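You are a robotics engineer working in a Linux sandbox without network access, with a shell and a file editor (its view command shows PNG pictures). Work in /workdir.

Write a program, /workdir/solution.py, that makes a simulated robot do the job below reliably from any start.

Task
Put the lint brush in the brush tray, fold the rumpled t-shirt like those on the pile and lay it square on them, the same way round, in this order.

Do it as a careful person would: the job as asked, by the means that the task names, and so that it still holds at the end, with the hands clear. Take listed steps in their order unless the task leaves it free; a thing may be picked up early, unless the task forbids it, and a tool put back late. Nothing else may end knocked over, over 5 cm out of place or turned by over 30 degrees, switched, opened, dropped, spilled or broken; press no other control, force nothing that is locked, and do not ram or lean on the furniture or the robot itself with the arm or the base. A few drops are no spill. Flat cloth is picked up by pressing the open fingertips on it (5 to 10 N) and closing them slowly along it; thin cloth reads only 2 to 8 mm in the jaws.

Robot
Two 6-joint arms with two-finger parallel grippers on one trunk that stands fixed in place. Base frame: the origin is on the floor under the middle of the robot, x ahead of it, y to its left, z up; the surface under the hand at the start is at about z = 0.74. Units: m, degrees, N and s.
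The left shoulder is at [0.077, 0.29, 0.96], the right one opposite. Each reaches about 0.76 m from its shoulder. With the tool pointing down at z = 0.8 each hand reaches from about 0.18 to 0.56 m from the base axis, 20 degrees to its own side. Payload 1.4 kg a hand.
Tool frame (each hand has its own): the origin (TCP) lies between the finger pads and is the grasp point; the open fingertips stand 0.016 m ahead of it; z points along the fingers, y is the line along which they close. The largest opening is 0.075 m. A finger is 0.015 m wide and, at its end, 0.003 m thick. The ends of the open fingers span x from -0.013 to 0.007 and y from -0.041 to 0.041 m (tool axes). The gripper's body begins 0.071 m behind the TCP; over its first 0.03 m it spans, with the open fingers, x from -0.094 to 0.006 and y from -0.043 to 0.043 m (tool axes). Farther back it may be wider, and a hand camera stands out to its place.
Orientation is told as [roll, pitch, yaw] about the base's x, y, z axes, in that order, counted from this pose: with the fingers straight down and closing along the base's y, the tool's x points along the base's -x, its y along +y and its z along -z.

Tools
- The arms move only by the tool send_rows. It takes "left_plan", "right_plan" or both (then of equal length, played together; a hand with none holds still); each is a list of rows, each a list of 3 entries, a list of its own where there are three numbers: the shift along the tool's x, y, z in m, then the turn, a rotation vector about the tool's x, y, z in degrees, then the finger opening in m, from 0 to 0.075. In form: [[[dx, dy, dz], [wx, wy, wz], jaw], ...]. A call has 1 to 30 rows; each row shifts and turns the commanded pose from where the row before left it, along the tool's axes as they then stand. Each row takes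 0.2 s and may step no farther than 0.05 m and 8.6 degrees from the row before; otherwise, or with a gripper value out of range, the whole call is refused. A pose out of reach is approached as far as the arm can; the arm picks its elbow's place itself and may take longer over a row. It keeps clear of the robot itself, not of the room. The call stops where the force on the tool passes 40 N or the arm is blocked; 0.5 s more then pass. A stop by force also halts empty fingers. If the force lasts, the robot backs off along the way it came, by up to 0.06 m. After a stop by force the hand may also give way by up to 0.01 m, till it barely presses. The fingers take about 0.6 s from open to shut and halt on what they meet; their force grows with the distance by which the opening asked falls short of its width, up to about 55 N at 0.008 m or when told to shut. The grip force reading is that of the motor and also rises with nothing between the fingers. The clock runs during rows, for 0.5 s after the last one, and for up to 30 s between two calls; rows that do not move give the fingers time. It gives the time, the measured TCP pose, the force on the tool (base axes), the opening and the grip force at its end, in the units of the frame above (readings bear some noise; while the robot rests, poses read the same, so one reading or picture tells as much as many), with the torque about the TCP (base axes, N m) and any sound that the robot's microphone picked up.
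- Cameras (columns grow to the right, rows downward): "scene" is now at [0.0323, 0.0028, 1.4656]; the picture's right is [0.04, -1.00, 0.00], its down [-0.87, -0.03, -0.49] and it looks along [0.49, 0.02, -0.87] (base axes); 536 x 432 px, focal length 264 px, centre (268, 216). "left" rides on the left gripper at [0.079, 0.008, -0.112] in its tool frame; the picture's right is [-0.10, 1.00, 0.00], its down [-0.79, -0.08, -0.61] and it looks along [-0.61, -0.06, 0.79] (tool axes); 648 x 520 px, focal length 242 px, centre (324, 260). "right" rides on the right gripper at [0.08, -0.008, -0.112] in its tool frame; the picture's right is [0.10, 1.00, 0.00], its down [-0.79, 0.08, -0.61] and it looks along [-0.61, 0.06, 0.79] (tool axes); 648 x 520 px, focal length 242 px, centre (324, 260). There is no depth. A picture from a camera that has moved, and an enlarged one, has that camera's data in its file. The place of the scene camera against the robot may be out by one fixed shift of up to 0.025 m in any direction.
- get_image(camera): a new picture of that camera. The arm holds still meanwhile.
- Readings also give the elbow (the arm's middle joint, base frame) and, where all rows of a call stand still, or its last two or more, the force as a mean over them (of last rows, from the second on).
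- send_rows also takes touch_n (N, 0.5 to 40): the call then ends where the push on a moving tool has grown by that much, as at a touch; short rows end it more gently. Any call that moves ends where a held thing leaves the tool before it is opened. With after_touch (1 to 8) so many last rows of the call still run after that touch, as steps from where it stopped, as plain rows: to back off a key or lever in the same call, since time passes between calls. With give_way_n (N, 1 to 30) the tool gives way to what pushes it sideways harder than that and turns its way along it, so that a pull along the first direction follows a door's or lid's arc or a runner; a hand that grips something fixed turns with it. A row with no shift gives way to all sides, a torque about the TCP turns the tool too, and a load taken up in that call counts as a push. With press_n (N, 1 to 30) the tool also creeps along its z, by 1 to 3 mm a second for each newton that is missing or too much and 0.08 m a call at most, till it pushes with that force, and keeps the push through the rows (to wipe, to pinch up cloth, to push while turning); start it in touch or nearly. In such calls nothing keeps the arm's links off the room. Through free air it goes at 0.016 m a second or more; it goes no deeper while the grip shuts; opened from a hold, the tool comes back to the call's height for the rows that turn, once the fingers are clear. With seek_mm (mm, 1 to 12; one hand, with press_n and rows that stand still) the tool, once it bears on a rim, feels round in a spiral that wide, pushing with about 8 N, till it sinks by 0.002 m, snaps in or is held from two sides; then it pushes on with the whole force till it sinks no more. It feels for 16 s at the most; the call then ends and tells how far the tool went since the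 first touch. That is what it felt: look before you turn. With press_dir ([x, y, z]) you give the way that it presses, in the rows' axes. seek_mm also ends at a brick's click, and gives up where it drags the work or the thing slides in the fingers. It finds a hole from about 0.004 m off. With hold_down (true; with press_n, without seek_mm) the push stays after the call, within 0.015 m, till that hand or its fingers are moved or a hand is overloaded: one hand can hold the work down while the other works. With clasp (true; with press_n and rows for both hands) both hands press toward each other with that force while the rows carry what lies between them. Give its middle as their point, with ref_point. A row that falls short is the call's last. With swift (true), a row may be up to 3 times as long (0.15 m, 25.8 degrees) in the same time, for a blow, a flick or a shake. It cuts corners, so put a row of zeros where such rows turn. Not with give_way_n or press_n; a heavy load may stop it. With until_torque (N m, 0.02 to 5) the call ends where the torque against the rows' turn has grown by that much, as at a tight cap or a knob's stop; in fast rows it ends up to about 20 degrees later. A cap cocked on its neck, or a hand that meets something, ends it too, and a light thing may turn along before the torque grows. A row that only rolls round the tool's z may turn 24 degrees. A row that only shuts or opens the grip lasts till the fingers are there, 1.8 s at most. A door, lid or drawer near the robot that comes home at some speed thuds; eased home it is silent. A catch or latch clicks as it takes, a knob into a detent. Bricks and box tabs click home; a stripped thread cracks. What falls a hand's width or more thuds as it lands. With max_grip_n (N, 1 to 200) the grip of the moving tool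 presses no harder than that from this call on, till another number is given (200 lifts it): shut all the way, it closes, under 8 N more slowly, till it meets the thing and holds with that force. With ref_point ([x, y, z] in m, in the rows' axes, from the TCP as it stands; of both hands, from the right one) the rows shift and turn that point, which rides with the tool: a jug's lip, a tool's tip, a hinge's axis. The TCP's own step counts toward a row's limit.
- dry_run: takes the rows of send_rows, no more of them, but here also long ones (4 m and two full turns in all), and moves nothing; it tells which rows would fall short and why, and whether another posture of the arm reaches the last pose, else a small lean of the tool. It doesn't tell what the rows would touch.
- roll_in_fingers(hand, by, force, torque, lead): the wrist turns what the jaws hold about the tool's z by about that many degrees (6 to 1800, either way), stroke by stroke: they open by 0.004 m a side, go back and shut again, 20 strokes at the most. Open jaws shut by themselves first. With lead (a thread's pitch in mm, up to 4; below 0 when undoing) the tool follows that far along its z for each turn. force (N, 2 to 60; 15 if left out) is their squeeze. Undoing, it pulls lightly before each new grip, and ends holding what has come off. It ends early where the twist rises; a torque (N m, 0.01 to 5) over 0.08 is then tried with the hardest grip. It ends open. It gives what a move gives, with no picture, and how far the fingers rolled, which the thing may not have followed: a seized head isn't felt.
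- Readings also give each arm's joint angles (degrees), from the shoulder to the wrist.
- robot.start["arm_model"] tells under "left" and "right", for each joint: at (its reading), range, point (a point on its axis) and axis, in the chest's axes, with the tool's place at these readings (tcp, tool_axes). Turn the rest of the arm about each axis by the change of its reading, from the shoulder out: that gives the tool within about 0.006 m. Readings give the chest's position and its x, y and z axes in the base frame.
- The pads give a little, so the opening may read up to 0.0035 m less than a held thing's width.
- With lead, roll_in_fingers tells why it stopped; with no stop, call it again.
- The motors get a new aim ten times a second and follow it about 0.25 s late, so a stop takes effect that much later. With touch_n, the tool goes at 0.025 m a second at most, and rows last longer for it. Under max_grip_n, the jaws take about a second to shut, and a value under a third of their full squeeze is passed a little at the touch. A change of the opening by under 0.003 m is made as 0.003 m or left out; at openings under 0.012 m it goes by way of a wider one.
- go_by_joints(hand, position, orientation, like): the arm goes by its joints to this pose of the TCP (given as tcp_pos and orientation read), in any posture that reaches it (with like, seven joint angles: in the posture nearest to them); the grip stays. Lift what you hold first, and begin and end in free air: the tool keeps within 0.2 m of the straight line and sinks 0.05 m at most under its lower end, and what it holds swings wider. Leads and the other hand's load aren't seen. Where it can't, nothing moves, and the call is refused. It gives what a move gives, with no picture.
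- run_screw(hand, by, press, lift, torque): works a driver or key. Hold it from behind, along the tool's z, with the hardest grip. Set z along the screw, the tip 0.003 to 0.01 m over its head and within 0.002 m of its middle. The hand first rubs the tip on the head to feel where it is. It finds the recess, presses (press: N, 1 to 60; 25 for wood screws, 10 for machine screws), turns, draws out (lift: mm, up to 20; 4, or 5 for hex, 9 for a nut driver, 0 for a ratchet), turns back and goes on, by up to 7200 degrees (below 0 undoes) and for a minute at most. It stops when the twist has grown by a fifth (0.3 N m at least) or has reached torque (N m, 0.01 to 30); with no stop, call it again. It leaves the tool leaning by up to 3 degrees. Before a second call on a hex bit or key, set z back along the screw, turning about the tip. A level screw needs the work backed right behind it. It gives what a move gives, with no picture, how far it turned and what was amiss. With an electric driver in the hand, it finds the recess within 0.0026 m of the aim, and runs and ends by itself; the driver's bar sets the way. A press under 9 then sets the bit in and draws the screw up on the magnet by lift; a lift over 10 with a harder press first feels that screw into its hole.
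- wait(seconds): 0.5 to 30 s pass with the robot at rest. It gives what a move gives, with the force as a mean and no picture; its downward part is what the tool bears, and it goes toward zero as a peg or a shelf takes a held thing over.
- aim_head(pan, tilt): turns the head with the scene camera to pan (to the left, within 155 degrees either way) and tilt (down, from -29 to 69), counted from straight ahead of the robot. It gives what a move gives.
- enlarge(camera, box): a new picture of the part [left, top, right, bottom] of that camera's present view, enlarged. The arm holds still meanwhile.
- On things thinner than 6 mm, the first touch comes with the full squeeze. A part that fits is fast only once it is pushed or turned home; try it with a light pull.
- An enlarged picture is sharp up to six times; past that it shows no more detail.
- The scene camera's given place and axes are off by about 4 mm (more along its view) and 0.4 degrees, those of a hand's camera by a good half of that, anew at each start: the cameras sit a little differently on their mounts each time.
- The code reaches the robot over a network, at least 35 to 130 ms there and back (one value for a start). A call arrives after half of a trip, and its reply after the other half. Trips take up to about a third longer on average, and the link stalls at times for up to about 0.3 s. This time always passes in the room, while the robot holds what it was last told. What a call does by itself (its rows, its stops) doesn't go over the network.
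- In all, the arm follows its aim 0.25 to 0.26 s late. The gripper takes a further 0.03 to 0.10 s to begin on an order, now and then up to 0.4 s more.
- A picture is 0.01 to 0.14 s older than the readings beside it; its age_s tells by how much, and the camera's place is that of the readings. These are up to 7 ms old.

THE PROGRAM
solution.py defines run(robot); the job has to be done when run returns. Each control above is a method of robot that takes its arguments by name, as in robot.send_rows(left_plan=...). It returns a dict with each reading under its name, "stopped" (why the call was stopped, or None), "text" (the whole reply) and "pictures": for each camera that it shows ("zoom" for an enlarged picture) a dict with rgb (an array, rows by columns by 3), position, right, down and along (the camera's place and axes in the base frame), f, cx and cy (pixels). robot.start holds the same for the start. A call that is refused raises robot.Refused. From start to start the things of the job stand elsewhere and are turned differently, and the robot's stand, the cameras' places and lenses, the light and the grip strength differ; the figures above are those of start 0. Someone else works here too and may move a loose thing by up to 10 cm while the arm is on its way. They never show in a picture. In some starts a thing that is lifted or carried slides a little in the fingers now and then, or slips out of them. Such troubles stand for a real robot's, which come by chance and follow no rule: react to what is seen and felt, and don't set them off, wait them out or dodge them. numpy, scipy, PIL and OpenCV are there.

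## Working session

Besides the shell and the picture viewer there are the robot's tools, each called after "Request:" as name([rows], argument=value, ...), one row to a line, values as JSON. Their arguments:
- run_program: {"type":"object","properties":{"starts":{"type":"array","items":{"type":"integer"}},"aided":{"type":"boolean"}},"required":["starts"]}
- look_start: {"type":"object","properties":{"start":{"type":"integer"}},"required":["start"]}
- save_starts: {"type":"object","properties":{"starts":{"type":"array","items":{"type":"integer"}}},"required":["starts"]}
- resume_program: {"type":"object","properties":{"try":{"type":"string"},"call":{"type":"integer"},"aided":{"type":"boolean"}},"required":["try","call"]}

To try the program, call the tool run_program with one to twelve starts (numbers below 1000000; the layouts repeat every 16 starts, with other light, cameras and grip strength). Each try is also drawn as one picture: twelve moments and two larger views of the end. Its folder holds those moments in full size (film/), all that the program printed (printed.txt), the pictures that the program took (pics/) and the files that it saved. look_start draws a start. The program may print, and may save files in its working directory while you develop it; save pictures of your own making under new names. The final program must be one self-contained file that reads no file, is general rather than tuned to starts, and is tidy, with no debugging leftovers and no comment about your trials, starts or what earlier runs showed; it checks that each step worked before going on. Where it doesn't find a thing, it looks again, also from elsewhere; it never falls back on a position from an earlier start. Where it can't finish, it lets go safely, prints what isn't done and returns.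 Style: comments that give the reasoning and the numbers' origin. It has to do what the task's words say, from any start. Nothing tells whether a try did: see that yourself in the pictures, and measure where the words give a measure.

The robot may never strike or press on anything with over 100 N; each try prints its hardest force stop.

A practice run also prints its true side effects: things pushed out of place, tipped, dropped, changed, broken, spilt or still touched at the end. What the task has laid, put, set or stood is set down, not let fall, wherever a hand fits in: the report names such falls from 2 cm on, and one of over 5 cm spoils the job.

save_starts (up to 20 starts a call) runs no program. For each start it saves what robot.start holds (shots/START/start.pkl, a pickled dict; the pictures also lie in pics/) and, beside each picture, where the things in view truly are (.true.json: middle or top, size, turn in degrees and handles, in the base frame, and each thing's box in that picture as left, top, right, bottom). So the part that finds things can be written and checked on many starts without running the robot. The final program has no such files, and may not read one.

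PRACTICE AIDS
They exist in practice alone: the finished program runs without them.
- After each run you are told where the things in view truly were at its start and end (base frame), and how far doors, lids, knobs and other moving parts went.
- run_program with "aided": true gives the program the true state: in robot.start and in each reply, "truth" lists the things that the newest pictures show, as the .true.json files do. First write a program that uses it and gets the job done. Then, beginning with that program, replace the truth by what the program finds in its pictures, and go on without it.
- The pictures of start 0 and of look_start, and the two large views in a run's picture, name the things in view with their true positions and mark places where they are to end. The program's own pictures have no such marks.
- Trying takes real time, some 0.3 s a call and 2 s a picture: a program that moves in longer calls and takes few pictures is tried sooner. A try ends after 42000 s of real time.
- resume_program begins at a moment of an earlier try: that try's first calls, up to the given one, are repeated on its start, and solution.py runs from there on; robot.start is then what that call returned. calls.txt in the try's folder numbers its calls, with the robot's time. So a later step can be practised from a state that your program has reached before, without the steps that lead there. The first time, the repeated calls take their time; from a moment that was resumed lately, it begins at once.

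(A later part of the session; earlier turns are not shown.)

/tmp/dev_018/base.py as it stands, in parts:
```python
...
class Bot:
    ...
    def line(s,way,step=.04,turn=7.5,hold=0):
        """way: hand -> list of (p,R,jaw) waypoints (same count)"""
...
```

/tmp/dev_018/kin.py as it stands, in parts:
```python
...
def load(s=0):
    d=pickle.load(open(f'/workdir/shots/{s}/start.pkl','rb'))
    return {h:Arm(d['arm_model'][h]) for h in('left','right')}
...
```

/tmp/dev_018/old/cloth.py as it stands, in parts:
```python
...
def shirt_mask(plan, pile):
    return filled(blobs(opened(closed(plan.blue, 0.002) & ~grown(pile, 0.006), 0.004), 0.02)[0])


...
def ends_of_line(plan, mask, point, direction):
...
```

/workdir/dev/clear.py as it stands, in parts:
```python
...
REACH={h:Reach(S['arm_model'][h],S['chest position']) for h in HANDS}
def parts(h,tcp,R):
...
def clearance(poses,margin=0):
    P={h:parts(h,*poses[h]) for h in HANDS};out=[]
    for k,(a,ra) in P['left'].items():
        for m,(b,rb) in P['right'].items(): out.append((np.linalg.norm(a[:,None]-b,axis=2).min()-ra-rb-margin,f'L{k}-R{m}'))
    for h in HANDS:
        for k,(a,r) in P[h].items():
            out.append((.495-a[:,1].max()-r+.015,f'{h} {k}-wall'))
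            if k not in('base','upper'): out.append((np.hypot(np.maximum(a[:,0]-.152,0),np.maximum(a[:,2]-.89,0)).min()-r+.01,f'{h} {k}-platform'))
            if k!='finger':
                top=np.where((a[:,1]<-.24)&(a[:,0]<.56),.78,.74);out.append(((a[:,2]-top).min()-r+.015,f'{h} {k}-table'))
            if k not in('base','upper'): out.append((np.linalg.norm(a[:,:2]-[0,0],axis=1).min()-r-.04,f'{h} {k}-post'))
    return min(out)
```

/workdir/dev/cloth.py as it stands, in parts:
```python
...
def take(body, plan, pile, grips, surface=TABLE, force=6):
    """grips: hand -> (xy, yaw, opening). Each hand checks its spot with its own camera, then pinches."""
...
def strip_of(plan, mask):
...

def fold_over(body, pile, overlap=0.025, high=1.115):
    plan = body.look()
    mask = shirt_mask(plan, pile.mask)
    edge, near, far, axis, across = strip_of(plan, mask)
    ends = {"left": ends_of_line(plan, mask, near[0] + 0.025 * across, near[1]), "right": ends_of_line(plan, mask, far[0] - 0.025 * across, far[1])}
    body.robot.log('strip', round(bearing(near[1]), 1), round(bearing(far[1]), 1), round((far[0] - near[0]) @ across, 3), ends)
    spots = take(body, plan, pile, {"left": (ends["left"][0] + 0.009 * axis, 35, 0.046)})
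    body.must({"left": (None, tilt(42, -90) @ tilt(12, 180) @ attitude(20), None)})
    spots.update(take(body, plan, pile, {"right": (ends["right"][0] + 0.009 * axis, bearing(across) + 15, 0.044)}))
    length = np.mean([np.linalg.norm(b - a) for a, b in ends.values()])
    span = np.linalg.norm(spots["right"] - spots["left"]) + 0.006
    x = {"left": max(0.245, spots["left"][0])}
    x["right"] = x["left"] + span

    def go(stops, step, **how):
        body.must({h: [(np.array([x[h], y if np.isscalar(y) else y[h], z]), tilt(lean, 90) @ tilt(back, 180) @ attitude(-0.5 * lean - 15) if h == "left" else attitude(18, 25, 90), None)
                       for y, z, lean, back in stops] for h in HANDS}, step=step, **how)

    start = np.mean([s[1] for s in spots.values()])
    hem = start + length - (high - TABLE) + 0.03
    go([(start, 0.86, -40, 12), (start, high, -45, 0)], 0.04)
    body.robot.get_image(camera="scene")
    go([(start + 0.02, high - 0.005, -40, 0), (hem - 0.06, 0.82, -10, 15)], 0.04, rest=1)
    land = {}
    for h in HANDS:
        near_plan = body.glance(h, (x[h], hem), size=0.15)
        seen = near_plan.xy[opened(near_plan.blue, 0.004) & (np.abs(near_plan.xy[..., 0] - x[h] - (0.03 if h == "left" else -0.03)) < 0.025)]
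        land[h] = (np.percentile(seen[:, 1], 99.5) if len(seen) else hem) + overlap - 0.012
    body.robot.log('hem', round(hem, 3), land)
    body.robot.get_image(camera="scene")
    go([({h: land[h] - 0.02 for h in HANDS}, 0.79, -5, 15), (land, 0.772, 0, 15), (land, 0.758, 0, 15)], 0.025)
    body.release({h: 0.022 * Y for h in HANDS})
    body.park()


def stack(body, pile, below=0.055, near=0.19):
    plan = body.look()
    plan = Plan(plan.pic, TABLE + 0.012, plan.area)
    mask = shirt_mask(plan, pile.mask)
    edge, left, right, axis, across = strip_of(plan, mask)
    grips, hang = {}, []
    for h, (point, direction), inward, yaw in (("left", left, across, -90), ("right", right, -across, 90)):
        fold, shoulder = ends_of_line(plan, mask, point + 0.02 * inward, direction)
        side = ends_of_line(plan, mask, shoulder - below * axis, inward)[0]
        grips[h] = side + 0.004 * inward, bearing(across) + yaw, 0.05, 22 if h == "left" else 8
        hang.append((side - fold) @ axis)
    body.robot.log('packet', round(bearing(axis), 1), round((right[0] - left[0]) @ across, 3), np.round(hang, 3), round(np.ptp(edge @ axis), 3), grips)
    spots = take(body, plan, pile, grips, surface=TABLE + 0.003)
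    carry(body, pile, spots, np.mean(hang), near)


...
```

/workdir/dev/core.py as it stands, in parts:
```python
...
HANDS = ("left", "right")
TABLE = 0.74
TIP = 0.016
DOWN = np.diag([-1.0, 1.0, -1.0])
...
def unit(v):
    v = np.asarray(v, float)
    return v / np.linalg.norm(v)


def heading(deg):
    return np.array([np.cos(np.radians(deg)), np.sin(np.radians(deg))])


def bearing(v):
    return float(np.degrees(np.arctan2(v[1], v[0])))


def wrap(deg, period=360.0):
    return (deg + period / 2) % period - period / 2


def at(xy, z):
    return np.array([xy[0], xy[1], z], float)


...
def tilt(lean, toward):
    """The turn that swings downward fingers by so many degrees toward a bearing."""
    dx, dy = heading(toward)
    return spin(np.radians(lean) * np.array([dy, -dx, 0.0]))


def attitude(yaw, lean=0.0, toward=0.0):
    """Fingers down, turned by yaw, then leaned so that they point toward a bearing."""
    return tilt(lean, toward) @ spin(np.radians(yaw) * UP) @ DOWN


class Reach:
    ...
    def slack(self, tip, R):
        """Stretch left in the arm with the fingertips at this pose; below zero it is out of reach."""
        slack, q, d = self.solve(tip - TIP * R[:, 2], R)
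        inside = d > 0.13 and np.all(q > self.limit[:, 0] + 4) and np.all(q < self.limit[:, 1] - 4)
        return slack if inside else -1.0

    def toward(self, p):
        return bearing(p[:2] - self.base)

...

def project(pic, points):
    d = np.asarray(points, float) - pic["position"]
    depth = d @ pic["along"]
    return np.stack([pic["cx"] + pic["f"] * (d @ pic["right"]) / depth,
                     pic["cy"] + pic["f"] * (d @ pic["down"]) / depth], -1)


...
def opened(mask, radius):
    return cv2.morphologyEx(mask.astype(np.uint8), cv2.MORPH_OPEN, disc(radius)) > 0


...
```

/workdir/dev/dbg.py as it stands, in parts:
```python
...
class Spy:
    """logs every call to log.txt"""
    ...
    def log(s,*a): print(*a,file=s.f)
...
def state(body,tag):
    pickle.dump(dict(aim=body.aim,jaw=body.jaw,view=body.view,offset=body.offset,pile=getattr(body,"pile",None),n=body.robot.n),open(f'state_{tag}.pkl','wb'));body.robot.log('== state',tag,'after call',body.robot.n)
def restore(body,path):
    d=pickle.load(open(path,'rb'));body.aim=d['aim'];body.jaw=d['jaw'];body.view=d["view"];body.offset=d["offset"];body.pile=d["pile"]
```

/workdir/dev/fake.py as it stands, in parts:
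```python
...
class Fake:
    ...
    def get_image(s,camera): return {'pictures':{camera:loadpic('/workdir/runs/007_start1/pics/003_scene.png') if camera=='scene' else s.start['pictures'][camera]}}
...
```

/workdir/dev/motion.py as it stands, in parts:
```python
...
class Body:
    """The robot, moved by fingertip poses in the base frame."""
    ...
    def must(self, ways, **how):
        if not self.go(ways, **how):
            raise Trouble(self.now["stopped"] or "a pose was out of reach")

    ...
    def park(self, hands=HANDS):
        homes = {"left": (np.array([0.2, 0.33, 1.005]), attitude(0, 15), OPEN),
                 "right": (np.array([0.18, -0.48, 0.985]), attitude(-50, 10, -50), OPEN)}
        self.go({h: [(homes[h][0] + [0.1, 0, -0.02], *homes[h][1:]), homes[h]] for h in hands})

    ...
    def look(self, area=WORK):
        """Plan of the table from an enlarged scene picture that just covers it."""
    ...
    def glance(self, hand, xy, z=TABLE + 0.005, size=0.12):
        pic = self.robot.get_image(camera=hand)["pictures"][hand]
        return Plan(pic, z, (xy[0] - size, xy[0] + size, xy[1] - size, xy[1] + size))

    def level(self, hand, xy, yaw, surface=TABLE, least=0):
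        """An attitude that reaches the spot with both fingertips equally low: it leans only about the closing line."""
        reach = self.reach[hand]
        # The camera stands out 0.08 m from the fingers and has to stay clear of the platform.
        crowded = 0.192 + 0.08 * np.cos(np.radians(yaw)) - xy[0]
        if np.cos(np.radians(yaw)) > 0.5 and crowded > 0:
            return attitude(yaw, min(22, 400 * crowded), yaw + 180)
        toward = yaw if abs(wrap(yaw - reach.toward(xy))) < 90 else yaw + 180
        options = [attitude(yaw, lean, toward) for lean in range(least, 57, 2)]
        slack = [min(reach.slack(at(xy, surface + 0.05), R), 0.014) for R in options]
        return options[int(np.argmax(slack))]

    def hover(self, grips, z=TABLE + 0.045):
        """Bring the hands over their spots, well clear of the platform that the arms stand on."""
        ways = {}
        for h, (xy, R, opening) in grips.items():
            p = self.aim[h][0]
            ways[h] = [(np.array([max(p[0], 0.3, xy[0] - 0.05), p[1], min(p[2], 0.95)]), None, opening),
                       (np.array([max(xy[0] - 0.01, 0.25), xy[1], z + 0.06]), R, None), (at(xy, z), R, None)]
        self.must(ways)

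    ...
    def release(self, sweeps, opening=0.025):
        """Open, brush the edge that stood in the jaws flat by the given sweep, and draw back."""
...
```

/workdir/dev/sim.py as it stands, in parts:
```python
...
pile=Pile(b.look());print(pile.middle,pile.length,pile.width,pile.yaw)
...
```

```bash
cd /workdir && cat > /tmp/a.py <<'E'
import sys,re,pickle;sys.path.insert(0,'/workdir/dev')
from clear import *
far=(np.array([.18,-.48,1.0]),attitude(-50,10,-50))
D=[]
import collections
why=collections.Counter()
for n in range(3):
    for tr,t in pickle.load(open(f'/workdir/runs/022_start{n}/probe.pkl','rb')):
        m=re.search(r'\(row (\d+): ([^;]*);',t)
        k=int(m[1])-1 if m else None
        why[(n,m[2] if m else 'ok',k is not None and k<=10)]+=1
        if k is None: D+= [(n,*tr[i],0) for i in(15,20,25,29)]
        elif k>10 and 'body' in m[2]: D+=[(n,*tr[k-1],0),(n,*tr[k],1)]
print(why)
pickle.dump(D,open('/workdir/dev/probe2.pkl','wb'))
# boundary cases: which part is nearest to the platform
for n,p,R,bad in [d for d in D if d[3]][::9]:
    P=parts('left',p-TIP*R[:,2],R);o={}
    for k,(a,r) in P.items():
        if k=='base':continue
        if k=='upper': a=a[4:]
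        o[k]=round(float(np.hypot(np.maximum(a[:,0]-.152,0),np.maximum(a[:,2]-.89,0)).min()),3)
    print(n,p.round(3),np.round(Rotation.from_matrix(R@DOWN).as_euler('xyz',degrees=True)),round(REACH['left'].slack(p,R),3),o)
E
python3 /tmp/a.py
```

```text
Counter({(2, 'ok', False): 299, (1, "the arm would meet the robot's body", False): 273, (0, "the arm would meet the robot's body", False): 251, (0, 'ok', False): 237, (1, 'ok', False): 222, (2, "the arm would meet the robot's body", False): 192, (0, 'the arm would meet the other arm', True): 10, (2, "the arm would meet the robot's body", True): 9, (1, 'the arm would meet the other arm', True): 4, (0, 'the arm would meet the other arm', False): 1, (0, "the arm would meet the robot's body", True): 1, (1, 'the arm would meet the other arm', False): 1})
0 [ 0.248 -0.156  0.775] [  4. -21. -31.] 0.068 {'upper': 0.152, 'fore': 0.155, 'neck': 0.098, 'hand': 0.089, 'rail': 0.083, 'rail2': 0.069, 'cam': 0.0, 'finger': 0.093}
0 [ 0.253 -0.225  0.747] [-25.  -1.  31.] 0.089 {'upper': 0.148, 'fore': 0.125, 'neck': 0.101, 'hand': 0.101, 'rail': 0.104, 'rail2': 0.087, 'cam': 0.003, 'finger': 0.099}
0 [ 0.267 -0.194  0.809] [  20.    3. -165.] 0.085 {'upper': 0.162, 'fore': 0.163, 'neck': 0.1, 'hand': 0.064, 'rail': 0.053, 'rail2': 0.031, 'cam': 0.092, 'finger': 0.065}
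0 [ 0.238 -0.195  0.761] [-32.   0.  40.] 0.153 {'upper': 0.167, 'fore': 0.1, 'neck': 0.064, 'hand': 0.064, 'rail': 0.071, 'rail2': 0.059, 'cam': 0.0, 'finger': 0.082}
0 [ 0.223 -0.222  0.775] [-21. -18. -23.] 0.076 {'upper': 0.151, 'fore': 0.146, 'neck': 0.104, 'hand': 0.093, 'rail': 0.083, 'rail2': 0.066, 'cam': 0.0, 'finger': 0.069}
0 [ 0.274 -0.279  0.788] [-25. -23.  17.] 0.024 {'upper': 0.125, 'fore': 0.15, 'neck': 0.103, 'hand': 0.1, 'rail': 0.109, 'rail2': 0.084, 'cam': 0.0, 'finger': 0.118}
0 [ 0.218 -0.158  0.747] [-14.  -7. -31.] 0.075 {'upper': 0.147, 'fore': 0.149, 'neck': 0.115, 'hand': 0.107, 'rail': 0.093, 'rail2': 0.077, 'cam': 0.001, 'finger': 0.067}
0 [ 0.23  -0.19   0.802] [  19.   -9. -170.] 0.09 {'upper': 0.165, 'fore': 0.166, 'neck': 0.103, 'hand': 0.056, 'rail': 0.04, 'rail2': 0.023, 'cam': 0.085, 'finger': 0.046}
0 [ 0.209 -0.24   0.775] [-21. -10.  11.] 0.063 {'upper': 0.147, 'fore': 0.138, 'neck': 0.084, 'hand': 0.072, 'rail': 0.073, 'rail2': 0.044, 'cam': 0.0, 'finger': 0.055}
0 [ 0.245 -0.181  0.768] [-34.  -2.   5.] 0.141 {'upper': 0.165, 'fore': 0.139, 'neck': 0.126, 'hand': 0.125, 'rail': 0.127, 'rail2': 0.095, 'cam': 0.003, 'finger': 0.092}
0 [ 0.3   -0.194  0.761] [-26. -11.  24.] 0.098 {'upper': 0.155, 'fore': 0.154, 'neck': 0.133, 'hand': 0.133, 'rail': 0.145, 'rail2': 0.123, 'cam': 0.032, 'finger': 0.145}
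0 [ 0.232 -0.237  0.795] [  6. -33. -45.] 0.042 {'upper': 0.14, 'fore': 0.15, 'neck': 0.086, 'hand': 0.06, 'rail': 0.045, 'rail2': 0.04, 'cam': 0.0, 'finger': 0.065}
0 [ 0.223 -0.216  0.761] [-18.  -9. -21.] 0.051 {'upper': 0.138, 'fore': 0.153, 'neck': 0.116, 'hand': 0.107, 'rail': 0.099, 'rail2': 0.077, 'cam': 0.0, 'finger': 0.071}
0 [ 0.274 -0.228  0.829] [  24.   11. -162.] 0.063 {'upper': 0.154, 'fore': 0.163, 'neck': 0.098, 'hand': 0.06, 'rail': 0.047, 'rail2': 0.027, 'cam': 0.087, 'finger': 0.06}
0 [ 0.233 -0.175  0.802] [  15.  -11. -139.] 0.085 {'upper': 0.163, 'fore': 0.167, 'neck': 0.102, 'hand': 0.056, 'rail': 0.031, 'rail2': 0.032, 'cam': 0.079, 'finger': 0.049}
0 [ 0.217 -0.19   0.747] [-13.  -6. -30.] 0.041 {'upper': 0.131, 'fore': 0.15, 'neck': 0.114, 'hand': 0.106, 'rail': 0.093, 'rail2': 0.076, 'cam': 0.0, 'finger': 0.065}
0 [ 0.212 -0.263  0.782] [-15. -22. -18.] 0.032 {'upper': 0.132, 'fore': 0.145, 'neck': 0.088, 'hand': 0.07, 'rail': 0.063, 'rail2': 0.043, 'cam': 0.0, 'finger': 0.058}
0 [ 0.21  -0.171  0.741] [-20.   0.  -7.] 0.095 {'upper': 0.15, 'fore': 0.136, 'neck': 0.111, 'hand': 0.106, 'rail': 0.103, 'rail2': 0.072, 'cam': 0.0, 'finger': 0.058}
0 [ 0.224 -0.175  0.72 ] [-2.  6. 32.] 0.054 {'upper': 0.13, 'fore': 0.143, 'neck': 0.121, 'hand': 0.117, 'rail': 0.103, 'rail2': 0.087, 'cam': 0.013, 'finger': 0.073}
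0 [ 0.203 -0.218  0.816] [  9. -17. -97.] 0.032 {'upper': 0.142, 'fore': 0.182, 'neck': 0.114, 'hand': 0.062, 'rail': 0.036, 'rail2': 0.045, 'cam': 0.052, 'finger': 0.039}
0 [ 0.243 -0.167  0.741] [-11.  -4.  12.] 0.076 {'upper': 0.146, 'fore': 0.151, 'neck': 0.12, 'hand': 0.118, 'rail': 0.118, 'rail2': 0.091, 'cam': 0.0, 'finger': 0.09}
0 [ 0.202 -0.213  0.809] [-15. -30. -28.] 0.103 {'upper': 0.168, 'fore': 0.157, 'neck': 0.097, 'hand': 0.063, 'rail': 0.051, 'rail2': 0.028, 'cam': 0.0, 'finger': 0.047}
0 [ 0.254 -0.236  0.741] [-26.   2.   2.] 0.052 {'upper': 0.129, 'fore': 0.153, 'neck': 0.148, 'hand': 0.148, 'rail': 0.146, 'rail2': 0.114, 'cam': 0.024, 'finger': 0.102}
0 [ 0.225 -0.206  0.788] [-11. -27. -14.] 0.079 {'upper': 0.157, 'fore': 0.149, 'neck': 0.088, 'hand': 0.069, 'rail': 0.065, 'rail2': 0.043, 'cam': 0.0, 'finger': 0.069}
0 [ 0.218 -0.179  0.802] [   3.    0. -176.] 0.044 {'upper': 0.146, 'fore': 0.169, 'neck': 0.096, 'hand': 0.038, 'rail': 0.025, 'rail2': 0.013, 'cam': 0.069, 'finger': 0.025}
0 [ 0.245 -0.173  0.795] [  27.  -15. -101.] 0.094 {'upper': 0.161, 'fore': 0.14, 'neck': 0.074, 'hand': 0.041, 'rail': 0.02, 'rail2': 0.04, 'cam': 0.044, 'finger': 0.051}
0 [ 0.204 -0.206  0.72 ] [-17.  15.   8.] 0.058 {'upper': 0.127, 'fore': 0.134, 'neck': 0.128, 'hand': 0.118, 'rail': 0.11, 'rail2': 0.081, 'cam': 0.001, 'finger': 0.053}
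0 [ 0.246 -0.221  0.775] [  14.  -13. -111.] 0.029 {'upper': 0.13, 'fore': 0.144, 'neck': 0.084, 'hand': 0.061, 'rail': 0.039, 'rail2': 0.052, 'cam': 0.069, 'finger': 0.067}
1 [ 0.221 -0.176  0.816] [ 19. -24. -83.] 0.092 {'upper': 0.167, 'fore': 0.168, 'neck': 0.101, 'hand': 0.056, 'rail': 0.03, 'rail2': 0.037, 'cam': 0.014, 'finger': 0.044}
1 [ 0.255 -0.275  0.761] [-28.  -6.  25.] 0.051 {'upper': 0.134, 'fore': 0.127, 'neck': 0.097, 'hand': 0.097, 'rail': 0.104, 'rail2': 0.083, 'cam': 0.0, 'finger': 0.1}
1 [ 0.218 -0.173  0.741] [  -5.  -33. -126.] 0.073 {'upper': 0.143, 'fore': 0.147, 'neck': 0.118, 'hand': 0.091, 'rail': 0.066, 'rail2': 0.068, 'cam': 0.111, 'finger': 0.07}
1 [ 0.223 -0.217  0.727] [-26.  -2. -32.] 0.032 {'upper': 0.116, 'fore': 0.143, 'neck': 0.144, 'hand': 0.133, 'rail': 0.117, 'rail2': 0.1, 'cam': 0.03, 'finger': 0.073}
1 [ 0.217 -0.276  0.741] [-27.   7.  27.] 0.064 {'upper': 0.133, 'fore': 0.102, 'neck': 0.083, 'hand': 0.084, 'rail': 0.08, 'rail2': 0.062, 'cam': 0.0, 'finger': 0.064}
1 [ 0.256 -0.25   0.754] [-18.  -6.  23.] 0.03 {'upper': 0.124, 'fore': 0.147, 'neck': 0.113, 'hand': 0.112, 'rail': 0.113, 'rail2': 0.091, 'cam': 0.003, 'finger': 0.102}
1 [ 0.227 -0.203  0.727] [-6.  4. 22.] 0.035 {'upper': 0.121, 'fore': 0.143, 'neck': 0.121, 'hand': 0.119, 'rail': 0.109, 'rail2': 0.087, 'cam': 0.004, 'finger': 0.075}
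1 [ 0.234 -0.173  0.795] [   6.   -7. -144.] 0.043 {'upper': 0.145, 'fore': 0.172, 'neck': 0.105, 'hand': 0.059, 'rail': 0.038, 'rail2': 0.029, 'cam': 0.085, 'finger': 0.053}
1 [ 0.284 -0.159  0.775] [ -4. -26. -29.] 0.089 {'upper': 0.159, 'fore': 0.164, 'neck': 0.125, 'hand': 0.122, 'rail': 0.118, 'rail2': 0.105, 'cam': 0.025, 'finger': 0.129}
1 [ 0.22  -0.234  0.741] [-28.   9.  -3.] 0.056 {'upper': 0.129, 'fore': 0.143, 'neck': 0.138, 'hand': 0.13, 'rail': 0.127, 'rail2': 0.094, 'cam': 0.01, 'finger': 0.069}
1 [ 0.22  -0.179  0.727] [ 2.  1. 46.] 0.044 {'upper': 0.128, 'fore': 0.14, 'neck': 0.106, 'hand': 0.102, 'rail': 0.084, 'rail2': 0.078, 'cam': 0.016, 'finger': 0.068}
1 [ 0.232 -0.209  0.795] [ 16. -19. -76.] 0.033 {'upper': 0.136, 'fore': 0.157, 'neck': 0.089, 'hand': 0.056, 'rail': 0.032, 'rail2': 0.047, 'cam': 0.015, 'finger': 0.059}
1 [ 0.253 -0.265  0.823] [  33.   -3. -132.] 0.031 {'upper': 0.134, 'fore': 0.152, 'neck': 0.087, 'hand': 0.044, 'rail': 0.018, 'rail2': 0.025, 'cam': 0.062, 'finger': 0.042}
1 [ 0.284 -0.248  0.788] [-16. -26.   4.] 0.028 {'upper': 0.13, 'fore': 0.165, 'neck': 0.119, 'hand': 0.116, 'rail': 0.125, 'rail2': 0.096, 'cam': 0.003, 'finger': 0.127}
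1 [ 0.271 -0.223  0.747] [-15.  -5.  35.] 0.043 {'upper': 0.131, 'fore': 0.152, 'neck': 0.121, 'hand': 0.121, 'rail': 0.119, 'rail2': 0.105, 'cam': 0.025, 'finger': 0.117}
1 [ 0.215 -0.159  0.802] [ -1.  -3. 180.] 0.046 {'upper': 0.148, 'fore': 0.173, 'neck': 0.1, 'hand': 0.043, 'rail': 0.031, 'rail2': 0.017, 'cam': 0.074, 'finger': 0.027}
1 [ 0.294 -0.169  0.768] [-31. -10.  50.] 0.135 {'upper': 0.166, 'fore': 0.125, 'neck': 0.089, 'hand': 0.089, 'rail': 0.102, 'rail2': 0.098, 'cam': 0.027, 'finger': 0.125}
1 [ 0.255 -0.15   0.788] [  0. -28. -45.] 0.114 {'upper': 0.169, 'fore': 0.157, 'neck': 0.106, 'hand': 0.093, 'rail': 0.078, 'rail2': 0.075, 'cam': 0.009, 'finger': 0.099}
1 [ 0.222 -0.186  0.727] [-24.  23.  32.] 0.145 {'upper': 0.151, 'fore': 0.11, 'neck': 0.109, 'hand': 0.114, 'rail': 0.098, 'rail2': 0.086, 'cam': 0.019, 'finger': 0.071}
1 [ 0.224 -0.185  0.747] [-12.  -6.  39.] 0.079 {'upper': 0.149, 'fore': 0.129, 'neck': 0.078, 'hand': 0.074, 'rail': 0.069, 'rail2': 0.058, 'cam': 0.0, 'finger': 0.07}
1 [ 0.202 -0.202  0.734] [-28.  16.  29.] 0.148 {'upper': 0.155, 'fore': 0.086, 'neck': 0.079, 'hand': 0.085, 'rail': 0.072, 'rail2': 0.057, 'cam': 0.0, 'finger': 0.05}
1 [ 0.227 -0.217  0.782] [-24. -24. -43.] 0.084 {'upper': 0.154, 'fore': 0.155, 'neck': 0.124, 'hand': 0.107, 'rail': 0.088, 'rail2': 0.084, 'cam': 0.024, 'finger': 0.075}
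1 [ 0.27  -0.172  0.768] [-21. -15. -10.] 0.102 {'upper': 0.16, 'fore': 0.165, 'neck': 0.139, 'hand': 0.136, 'rail': 0.135, 'rail2': 0.11, 'cam': 0.019, 'finger': 0.116}
1 [ 0.266 -0.229  0.775] [-34.  -8.  39.] 0.108 {'upper': 0.158, 'fore': 0.118, 'neck': 0.08, 'hand': 0.08, 'rail': 0.09, 'rail2': 0.077, 'cam': 0.0, 'finger': 0.107}
1 [ 0.223 -0.204  0.761] [-19. -10.   4.] 0.084 {'upper': 0.153, 'fore': 0.137, 'neck': 0.093, 'hand': 0.088, 'rail': 0.094, 'rail2': 0.062, 'cam': 0.0, 'finger': 0.069}
1 [ 0.268 -0.191  0.727] [  27.  -10. -111.] 0.074 {'upper': 0.137, 'fore': 0.076, 'neck': 0.033, 'hand': 0.033, 'rail': 0.04, 'rail2': 0.052, 'cam': 0.057, 'finger': 0.07}
1 [ 0.26  -0.173  0.72 ] [-8.  0. -7.] 0.028 {'upper': 0.115, 'fore': 0.154, 'neck': 0.156, 'hand': 0.154, 'rail': 0.151, 'rail2': 0.12, 'cam': 0.031, 'finger': 0.108}
1 [ 0.213 -0.161  0.836] [ 28. -20. -82.] 0.084 {'upper': 0.167, 'fore': 0.182, 'neck': 0.112, 'hand': 0.062, 'rail': 0.038, 'rail2': 0.036, 'cam': 0.027, 'finger': 0.033}
1 [ 0.278 -0.26   0.741] [-33.  10.  45.] 0.096 {'upper': 0.141, 'fore': 0.102, 'neck': 0.098, 'hand': 0.104, 'rail': 0.109, 'rail2': 0.104, 'cam': 0.033, 'finger': 0.123}
1 [ 0.218 -0.18   0.809] [   8.   -4. -114.] 0.022 {'upper': 0.133, 'fore': 0.178, 'neck': 0.107, 'hand': 0.055, 'rail': 0.028, 'rail2': 0.036, 'cam': 0.074, 'finger': 0.042}
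1 [ 0.215 -0.201  0.795] [-14. -31. -17.] 0.108 {'upper': 0.167, 'fore': 0.145, 'neck': 0.084, 'hand': 0.058, 'rail': 0.051, 'rail2': 0.03, 'cam': 0.0, 'finger': 0.059}
2 [ 0.216 -0.03   0.768] [-14. -17. -38.] 0.217 {'upper': 0.189, 'fore': 0.147, 'neck': 0.103, 'hand': 0.088, 'rail': 0.073, 'rail2': 0.064, 'cam': 0.0, 'finger': 0.063}
2 [0.214 0.197 0.802] [ 10.   8. -86.] 0.3 {'upper': 0.202, 'fore': 0.162, 'neck': 0.091, 'hand': 0.051, 'rail': 0.024, 'rail2': 0.047, 'cam': 0.062, 'finger': 0.051}
2 [0.212 0.249 0.809] [  -4.   -1. -135.] 0.338 {'upper': 0.199, 'fore': 0.181, 'neck': 0.109, 'hand': 0.054, 'rail': 0.032, 'rail2': 0.026, 'cam': 0.081, 'finger': 0.037}
2 [0.231 0.051 0.809] [   0.    8. -164.] 0.234 {'upper': 0.198, 'fore': 0.167, 'neck': 0.094, 'hand': 0.038, 'rail': 0.023, 'rail2': 0.009, 'cam': 0.069, 'finger': 0.029}
2 [ 0.225 -0.122  0.795] [-20. -27. -27.] 0.184 {'upper': 0.185, 'fore': 0.149, 'neck': 0.103, 'hand': 0.086, 'rail': 0.074, 'rail2': 0.059, 'cam': 0.0, 'finger': 0.071}
2 [0.25  0.108 0.727] [ 5.  2. -6.] 0.21 {'upper': 0.179, 'fore': 0.175, 'neck': 0.146, 'hand': 0.144, 'rail': 0.141, 'rail2': 0.109, 'cam': 0.021, 'finger': 0.098}
2 [ 0.213 -0.025  0.754] [ 24.  -7. -23.] 0.087 {'upper': 0.151, 'fore': 0.122, 'neck': 0.064, 'hand': 0.062, 'rail': 0.066, 'rail2': 0.044, 'cam': 0.0, 'finger': 0.059}
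2 [0.246 0.065 0.775] [-26. -15.  39.] 0.341 {'upper': 0.201, 'fore': 0.124, 'neck': 0.07, 'hand': 0.064, 'rail': 0.066, 'rail2': 0.055, 'cam': 0.0, 'finger': 0.084}
2 [0.227 0.114 0.775] [  -1.  -12. -122.] 0.272 {'upper': 0.199, 'fore': 0.163, 'neck': 0.104, 'hand': 0.069, 'rail': 0.045, 'rail2': 0.049, 'cam': 0.087, 'finger': 0.065}
2 [0.251 0.217 0.795] [ 23. -26.   3.] 0.296 {'upper': 0.201, 'fore': 0.164, 'neck': 0.101, 'hand': 0.093, 'rail': 0.094, 'rail2': 0.069, 'cam': 0.0, 'finger': 0.095}
2 [ 0.287 -0.128  0.747] [ 10. -14. -30.] 0.041 {'upper': 0.132, 'fore': 0.162, 'neck': 0.126, 'hand': 0.126, 'rail': 0.129, 'rail2': 0.113, 'cam': 0.029, 'finger': 0.132}
2 [0.227 0.183 0.747] [-31.   5.  18.] 0.35 {'upper': 0.195, 'fore': 0.124, 'neck': 0.103, 'hand': 0.103, 'rail': 0.101, 'rail2': 0.077, 'cam': 0.0, 'finger': 0.075}
2 [0.207 0.351 0.727] [ 5.  6. 44.] 0.306 {'upper': 0.192, 'fore': 0.148, 'neck': 0.113, 'hand': 0.103, 'rail': 0.084, 'rail2': 0.076, 'cam': 0.016, 'finger': 0.056}
2 [0.222 0.057 0.734] [-2.  0. 28.] 0.244 {'upper': 0.187, 'fore': 0.144, 'neck': 0.109, 'hand': 0.107, 'rail': 0.095, 'rail2': 0.077, 'cam': 0.0, 'finger': 0.07}
2 [0.282 0.371 0.734] [ 17.  -7. -35.] 0.345 {'upper': 0.197, 'fore': 0.135, 'neck': 0.119, 'hand': 0.12, 'rail': 0.125, 'rail2': 0.111, 'cam': 0.03, 'finger': 0.127}
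2 [ 0.226 -0.087  0.809] [  -6.   10. -142.] 0.053 {'upper': 0.15, 'fore': 0.166, 'neck': 0.094, 'hand': 0.043, 'rail': 0.024, 'rail2': 0.01, 'cam': 0.072, 'finger': 0.037}
2 [0.214 0.069 0.768] [-28.  -7. -27.] 0.279 {'upper': 0.195, 'fore': 0.158, 'neck': 0.128, 'hand': 0.114, 'rail': 0.101, 'rail2': 0.081, 'cam': 0.005, 'finger': 0.063}
2 [0.22  0.068 0.734] [-20.   6.  41.] 0.341 {'upper': 0.194, 'fore': 0.096, 'neck': 0.074, 'hand': 0.074, 'rail': 0.069, 'rail2': 0.06, 'cam': 0.0, 'finger': 0.066}
2 [ 0.255 -0.06   0.836] [  23.   17. -165.] 0.223 {'upper': 0.196, 'fore': 0.163, 'neck': 0.095, 'hand': 0.045, 'rail': 0.028, 'rail2': 0.015, 'cam': 0.074, 'finger': 0.037}
2 [0.226 0.014 0.843] [  18.   22. -142.] 0.217 {'upper': 0.196, 'fore': 0.171, 'neck': 0.098, 'hand': 0.044, 'rail': 0.023, 'rail2': 0.015, 'cam': 0.07, 'finger': 0.015}
2 [0.309 0.012 0.782] [-18. -24.  12.] 0.245 {'upper': 0.194, 'fore': 0.164, 'neck': 0.135, 'hand': 0.134, 'rail': 0.148, 'rail2': 0.121, 'cam': 0.028, 'finger': 0.153}
```

```bash
cd /workdir && cat > /tmp/a.py <<'E'
import sys,re,pickle;sys.path.insert(0,'/workdir/dev')
from clear import *
from scipy.optimize import minimize
D=pickle.load(open('/workdir/dev/probe2.pkl','rb'))
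P=np.array([d[1] for d in D]);R=np.array([d[2] for d in D]);B=np.array([d[3] for d in D])
def sd(q,x0,z0):
    dx,dz=q[...,0]-x0,q[...,2]-z0
    return np.hypot(np.maximum(dx,0),np.maximum(dz,0))+np.minimum(np.maximum(dx,dz),0)
def clr(v):
    z0=v[0];out=[]
    c=v[1:4];r=v[4]
    for s in(-1,1): out.append(sd(P+R@np.array([c[0],c[1]+s*v[5],c[2]]),.152,z0)-r)
    for s in(-1,1):
        out.append(sd(P+R@np.array([v[6],s*v[7],v[8]]),.152,z0)-v[9])
        out.append(sd(P+R@np.array([v[10],s*v[11],v[12]]),.152,z0)-v[13])
    return np.min(out,0)
def loss(v,T): 
    c=clr(v)*np.where(B,-1,1);return np.mean(np.logaddexp(0,-c/T))
v=np.array([.87,.08,0,-.13,.03,.005,-.06,.02,-.1,.035,-.03,.02,-.1,.03])
for T in(.006,.003,.0015):
    v=minimize(loss,v,args=(T,),method='Powell').x
    c=clr(v);print(v.round(3),loss(v,T),np.mean((c<0)!=B),np.sort(c[B==1])[-8:].round(3),np.sort(c[B==0])[:8].round(3))
i=np.argsort(-np.where(B,c,-1))[:8]
for k in i: print(P[k].round(3),np.round(Rotation.from_matrix(R[k]@DOWN).as_euler('xyz',degrees=True)),c[k].round(3))
E
python3 /tmp/a.py
```

```text
[ 0.852  0.088  0.009 -0.138  0.02  -0.002 -0.078  0.028 -0.077  0.027
 -0.019  0.003 -0.069  0.054] 0.18856712915395601 0.06586021505376344 [0.008 0.009 0.012 0.013 0.016 0.017 0.018 0.018] [-0.055 -0.027 -0.018 -0.007 -0.005 -0.004 -0.004 -0.004]
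[ 0.849  0.087  0.008 -0.139  0.024 -0.003 -0.078  0.03  -0.079  0.031
 -0.019  0.006 -0.068  0.054] 0.15514600686276966 0.05353942652329749 [0.006 0.007 0.01  0.011 0.013 0.017 0.018 0.018] [-0.055 -0.027 -0.018 -0.007 -0.005 -0.005 -0.005 -0.005]
[ 0.845  0.088  0.008 -0.136  0.025 -0.005 -0.077  0.029 -0.078  0.033
 -0.018  0.006 -0.066  0.056] 0.14418722639483042 0.05040322580645161 [0.006 0.007 0.01  0.01  0.013 0.017 0.018 0.019] [-0.055 -0.027 -0.018 -0.007 -0.007 -0.005 -0.004 -0.004]
[ 0.213 -0.264  0.843] [-20. -26.  13.] 0.019
[ 0.23  -0.262  0.816] [-24. -22.  12.] 0.018
[ 0.226 -0.259  0.782] [-19. -11.  15.] 0.017
[ 0.233 -0.268  0.802] [-16. -24.   0.] 0.013
[ 0.223 -0.242  0.782] [-20.  -9.  27.] 0.01
[ 0.267 -0.19   0.72 ] [ 29. -20. -81.] 0.01
[ 0.228 -0.253  0.775] [-34.  -2.  27.] 0.007
[ 0.202 -0.157  0.836] [ 14. -24. -68.] 0.006
```

```bash
cd /workdir && python3 - <<'E'
m=open('dev/motion.py').read()
a=m.index('    def level');b=m.index('    def hover')
m=m[:a]+'''    def level(self, hand, xy, yaw, surface=TABLE, least=0):
        """An attitude that reaches the spot with both fingertips equally low: it leans only about the closing line."""
        reach = self.reach[hand]
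        outward = 1 if abs(wrap(yaw - reach.toward(xy))) < 90 else -1
        options = [attitude(yaw, outward * lean, yaw) for lean in sorted(range(least or -30, 57, 2), key=abs)]
        score = [min(reach.slack(at(xy, surface + 0.05), R) - 0.014, reach.slack(at(xy, surface), R) - 0.008,
                     room(at(xy, surface - 0.015), R) - 0.012, 0) for R in options]
        return options[int(np.argmax(score))]

'''+m[b:]
open('dev/motion.py','w').write(m)
c=open('dev/core.py').read()
c=c.replace('''def project(pic''','''# The hand as balls (x, y, z from the fingertips, radius): its camera, the gripper's body and the two ends of its rail.
HAND = np.array([[0.088, 0, -0.137, 0.026], [-0.018, 0, -0.066, 0.056], [-0.077, 0.03, -0.078, 0.033], [-0.077, -0.03, -0.078, 0.033]])
PLATFORM = np.array([0.152, 0.87])


def room(tip, R):
    """How far the hand stays from the platform that the arms stand on."""
    gap = np.maximum((tip + HAND[:, :3] @ R.T)[:, ::2] - PLATFORM, 0)
    return np.min(np.linalg.norm(gap, axis=1) - HAND[:, 3])


def project(pic''')
open('dev/core.py','w').write(c)
k=open('dev/clear.py').read()
k=k.replace("""            if k not in('base','upper'): out.append((np.hypot(np.maximum(a[:,0]-.152,0),np.maximum(a[:,2]-.89,0)).min()-r+.01,f'{h} {k}-platform'))
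""","")
k=k.replace("    for h in HANDS:\n        for k,(a,r)","    for h in HANDS:\n        out.append((room(poses[h][0]+TIP*poses[h][1][:,2],poses[h][1])+.008,h+' platform'))\n        for k,(a,r)")
open('dev/clear.py','w').write(k)
s=open('dev/cloth.py').read()
a=s.index('def fold_over');b=s.index('def stack')
s=s[:a]+'''def fold_over(body, pile, overlap=0.025, high=1.115):
    plan = body.look()
    mask = shirt_mask(plan, pile.mask)
    edge, near, far, axis, across = strip_of(plan, mask)
    ends = {"left": ends_of_line(plan, mask, near[0] + 0.025 * across, near[1]), "right": ends_of_line(plan, mask, far[0] - 0.025 * across, far[1])}
    corner = edge[np.argmax(edge @ unit(-across - axis))]
    body.robot.log('strip', round(bearing(near[1]), 1), round(bearing(far[1]), 1), round((far[0] - near[0]) @ across, 3), ends, corner)
    spots = take(body, plan, pile, {"left": (corner + 0.012 * across + 0.009 * axis, -62, 0.046)})
    body.must({"left": (None, tilt(42, -90) @ attitude(-62), None)})
    spots.update(take(body, plan, pile, {"right": (ends["right"][0] + 0.009 * axis, bearing(across) + 5, 0.044)}))
    length = np.mean([np.linalg.norm(b - a) for a, b in ends.values()])
    span = np.linalg.norm(spots["right"] - spots["left"]) + 0.002
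    x = {"left": max(0.24, spots["left"][0])}
    x["right"] = x["left"] + span

    def go(stops, step, **how):
        body.must({h: [(np.array([x[h], y if np.isscalar(y) else y[h], z]), tilt(lean, 90) @ tilt(back, 180) @ attitude(yaw) if h == "left" else attitude(15, 25, 90), None)
                       for y, z, lean, back, yaw in stops] for h in HANDS}, step=step, **how)

    start = np.mean([s[1] for s in spots.values()])
    hem = start + length - (high - TABLE) + 0.03
    go([(start, 0.86, -42, 0, -62), (start, high, -45, 0, -30)], 0.04)
    body.robot.get_image(camera="scene")
    go([(start + 0.02, high - 0.005, -40, 0, -25), (hem - 0.06, 0.82, 0, 8, 55)], 0.04, rest=1)
    land = {}
    for h in HANDS:
        near_plan = body.glance(h, (x[h], hem), size=0.15)
        seen = near_plan.xy[opened(near_plan.blue, 0.004) & (np.abs(near_plan.xy[..., 0] - x[h] - (0.03 if h == "left" else -0.03)) < 0.025)]
        land[h] = (np.percentile(seen[:, 1], 99.5) if len(seen) else hem) + overlap - 0.012
    body.robot.log('hem', round(hem, 3), land)
    body.robot.get_image(camera="scene")
    go([({h: land[h] - 0.02 for h in HANDS}, 0.79, 0, 8, 60), (land, 0.772, 0, 8, 60), (land, 0.758, 0, 8, 60)], 0.025)
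    body.release({"left": 0.02 * heading(135), "right": 0.022 * Y})
    body.park()


'''+s[b:]
open('dev/cloth.py','w').write(s)
E
python3 dev/sim.py
cat > solution.py <<'E'
import sys;sys.path.insert(0,'/workdir/dev')
from cloth import *
import dbg,traceback
def run(robot):
    robot=dbg.Spy(robot);b=Body(robot);dbg.restore(b,'/workdir/runs/020_start4/state_strip.pkl');pile=b.pile
    try:
        fold_over(b,pile);dbg.state(b,'packet')
        stack(b,pile,below=.04);dbg.state(b,'done')
    except Exception as e: print(repr(e),traceback.format_exc().split('\n')[-6:-3]);return
    b.look();b.look((.16,.62,-.6,-.2))
E
```

```text
[ 0.36881494 -0.389617  ] 0.3566902160644531 0.2831850891113281 0.8615261912345886
-- spread from call 1
-- turn from call 25
-- far from call 43
-- over from call 51
CLOSE call 52 0.001 left platform 0 [[0.22, -0.19, 0.78], [0.18, -0.48, 1.0]]
CLOSE call 53 -0.0 left platform 1 [[0.22, -0.19, 0.75], [0.18, -0.48, 1.0]]
CLOSE call 54 -0.0 left platform 9 [[0.22, -0.19, 0.75], [0.18, -0.48, 1.0]]
CLOSE call 55 0.005 left platform 0 [[0.22, -0.19, 0.79], [0.18, -0.48, 1.0]]
CLOSE call 56 0.01 left platform 2 [[0.22, -0.18, 0.82], [0.18, -0.48, 1.0]]
CLOSE call 57 0.012 left platform 0 [[0.22, -0.18, 0.82], [0.22, -0.48, 0.99]]
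CLOSE call 58 0.012 left platform 0 [[0.22, -0.18, 0.82], [0.47, -0.21, 0.78]]
CLOSE call 59 0.012 left platform 0 [[0.22, -0.18, 0.82], [0.47, -0.21, 0.77]]
CLOSE call 60 0.012 left platform 0 [[0.22, -0.18, 0.82], [0.47, -0.21, 0.75]]
CLOSE call 61 0.012 left platform 0 [[0.22, -0.18, 0.82], [0.47, -0.21, 0.79]]
-- stack from call 67
CLOSE call 68 0.013 left platform 0 [[0.22, 0.1, 0.78], [0.49, 0.07, 0.78]]
CLOSE call 69 0.013 left platform 0 [[0.22, 0.1, 0.77], [0.49, 0.07, 0.77]]
CLOSE call 70 0.013 left platform 0 [[0.22, 0.1, 0.76], [0.49, 0.07, 0.75]]
CLOSE call 71 0.014 left platform 0 [[0.22, 0.1, 0.79], [0.49, 0.07, 0.79]]
178.0
```

```bash
cd /workdir && sed -i 's/0.009 \* axis, -62, 0.046/0.009 * axis, -74, 0.046/; s/attitude(-62), None/attitude(-74), None/; s/(start, 0.86, -42, 0, -62)/(start, 0.86, -42, 0, -70)/' dev/cloth.py && python3 dev/sim.py
```

```text
[ 0.36881494 -0.389617  ] 0.3566902160644531 0.2831850891113281 0.8615261912345886
-- spread from call 1
-- turn from call 25
-- far from call 43
-- over from call 51
-- stack from call 67
CLOSE call 68 0.013 left platform 0 [[0.22, 0.1, 0.78], [0.49, 0.07, 0.78]]
CLOSE call 69 0.013 left platform 0 [[0.22, 0.1, 0.77], [0.49, 0.07, 0.77]]
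CLOSE call 70 0.013 left platform 0 [[0.22, 0.1, 0.76], [0.49, 0.07, 0.75]]
CLOSE call 71 0.014 left platform 0 [[0.22, 0.1, 0.79], [0.49, 0.07, 0.79]]
178.0
```

Request:
resume_program(try="020_start4", call=108, aided=true)

```text
start 4: the program ran to its end; ended at 278 s after 51 calls; force stops 0; side effects: clean tee is still touched; picture: runs/023_start4/film.png
truly, at the start (base frame, m): lint brush middle [0.328, 0.245, 0.752], turned -20.0 degrees; cleanroom t-shirt middle [0.451, -0.041, 0.754], its own corners (two of the hem, then the upper outer ends) [[0.212, 0.164, 0.742], [0.201, -0.19, 0.764], [0.577, -0.237, 0.743], [0.594, 0.231, 0.747]], the middle of its top edge [0.597, -0.049, 0.77], 44% lying open; folded cleanroom t-shirt middle [0.367, -0.396, 0.769], turned -89.0 degrees; folded cleanroom t-shirt middle [0.385, -0.403, 0.749], turned -91.0 degrees
truly, at the end (base frame, m): lint brush middle [0.744, -0.353, 0.756], turned -102.0 degrees; brush tray top [0.733, -0.345, 0.744], turned -102.0 degrees; cleanroom t-shirt middle [0.343, 0.078, 0.757], its own corners (two of the hem, then the upper outer ends) [[0.31, 0.218, 0.748], [0.472, 0.201, 0.75], [0.531, 0.062, 0.743], [0.187, 0.037, 0.748]], the middle of its top edge [0.323, 0.268, 0.76], 31% lying open
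Trouble('the fingers got no cloth') ['  File "/workdir/dev/cloth.py", line 213, in stack', '    spots = take(body, plan, pile, grips, surface=TABLE + 0.003)', '  File "/workdir/dev/cloth.py", line 31, in take']
```

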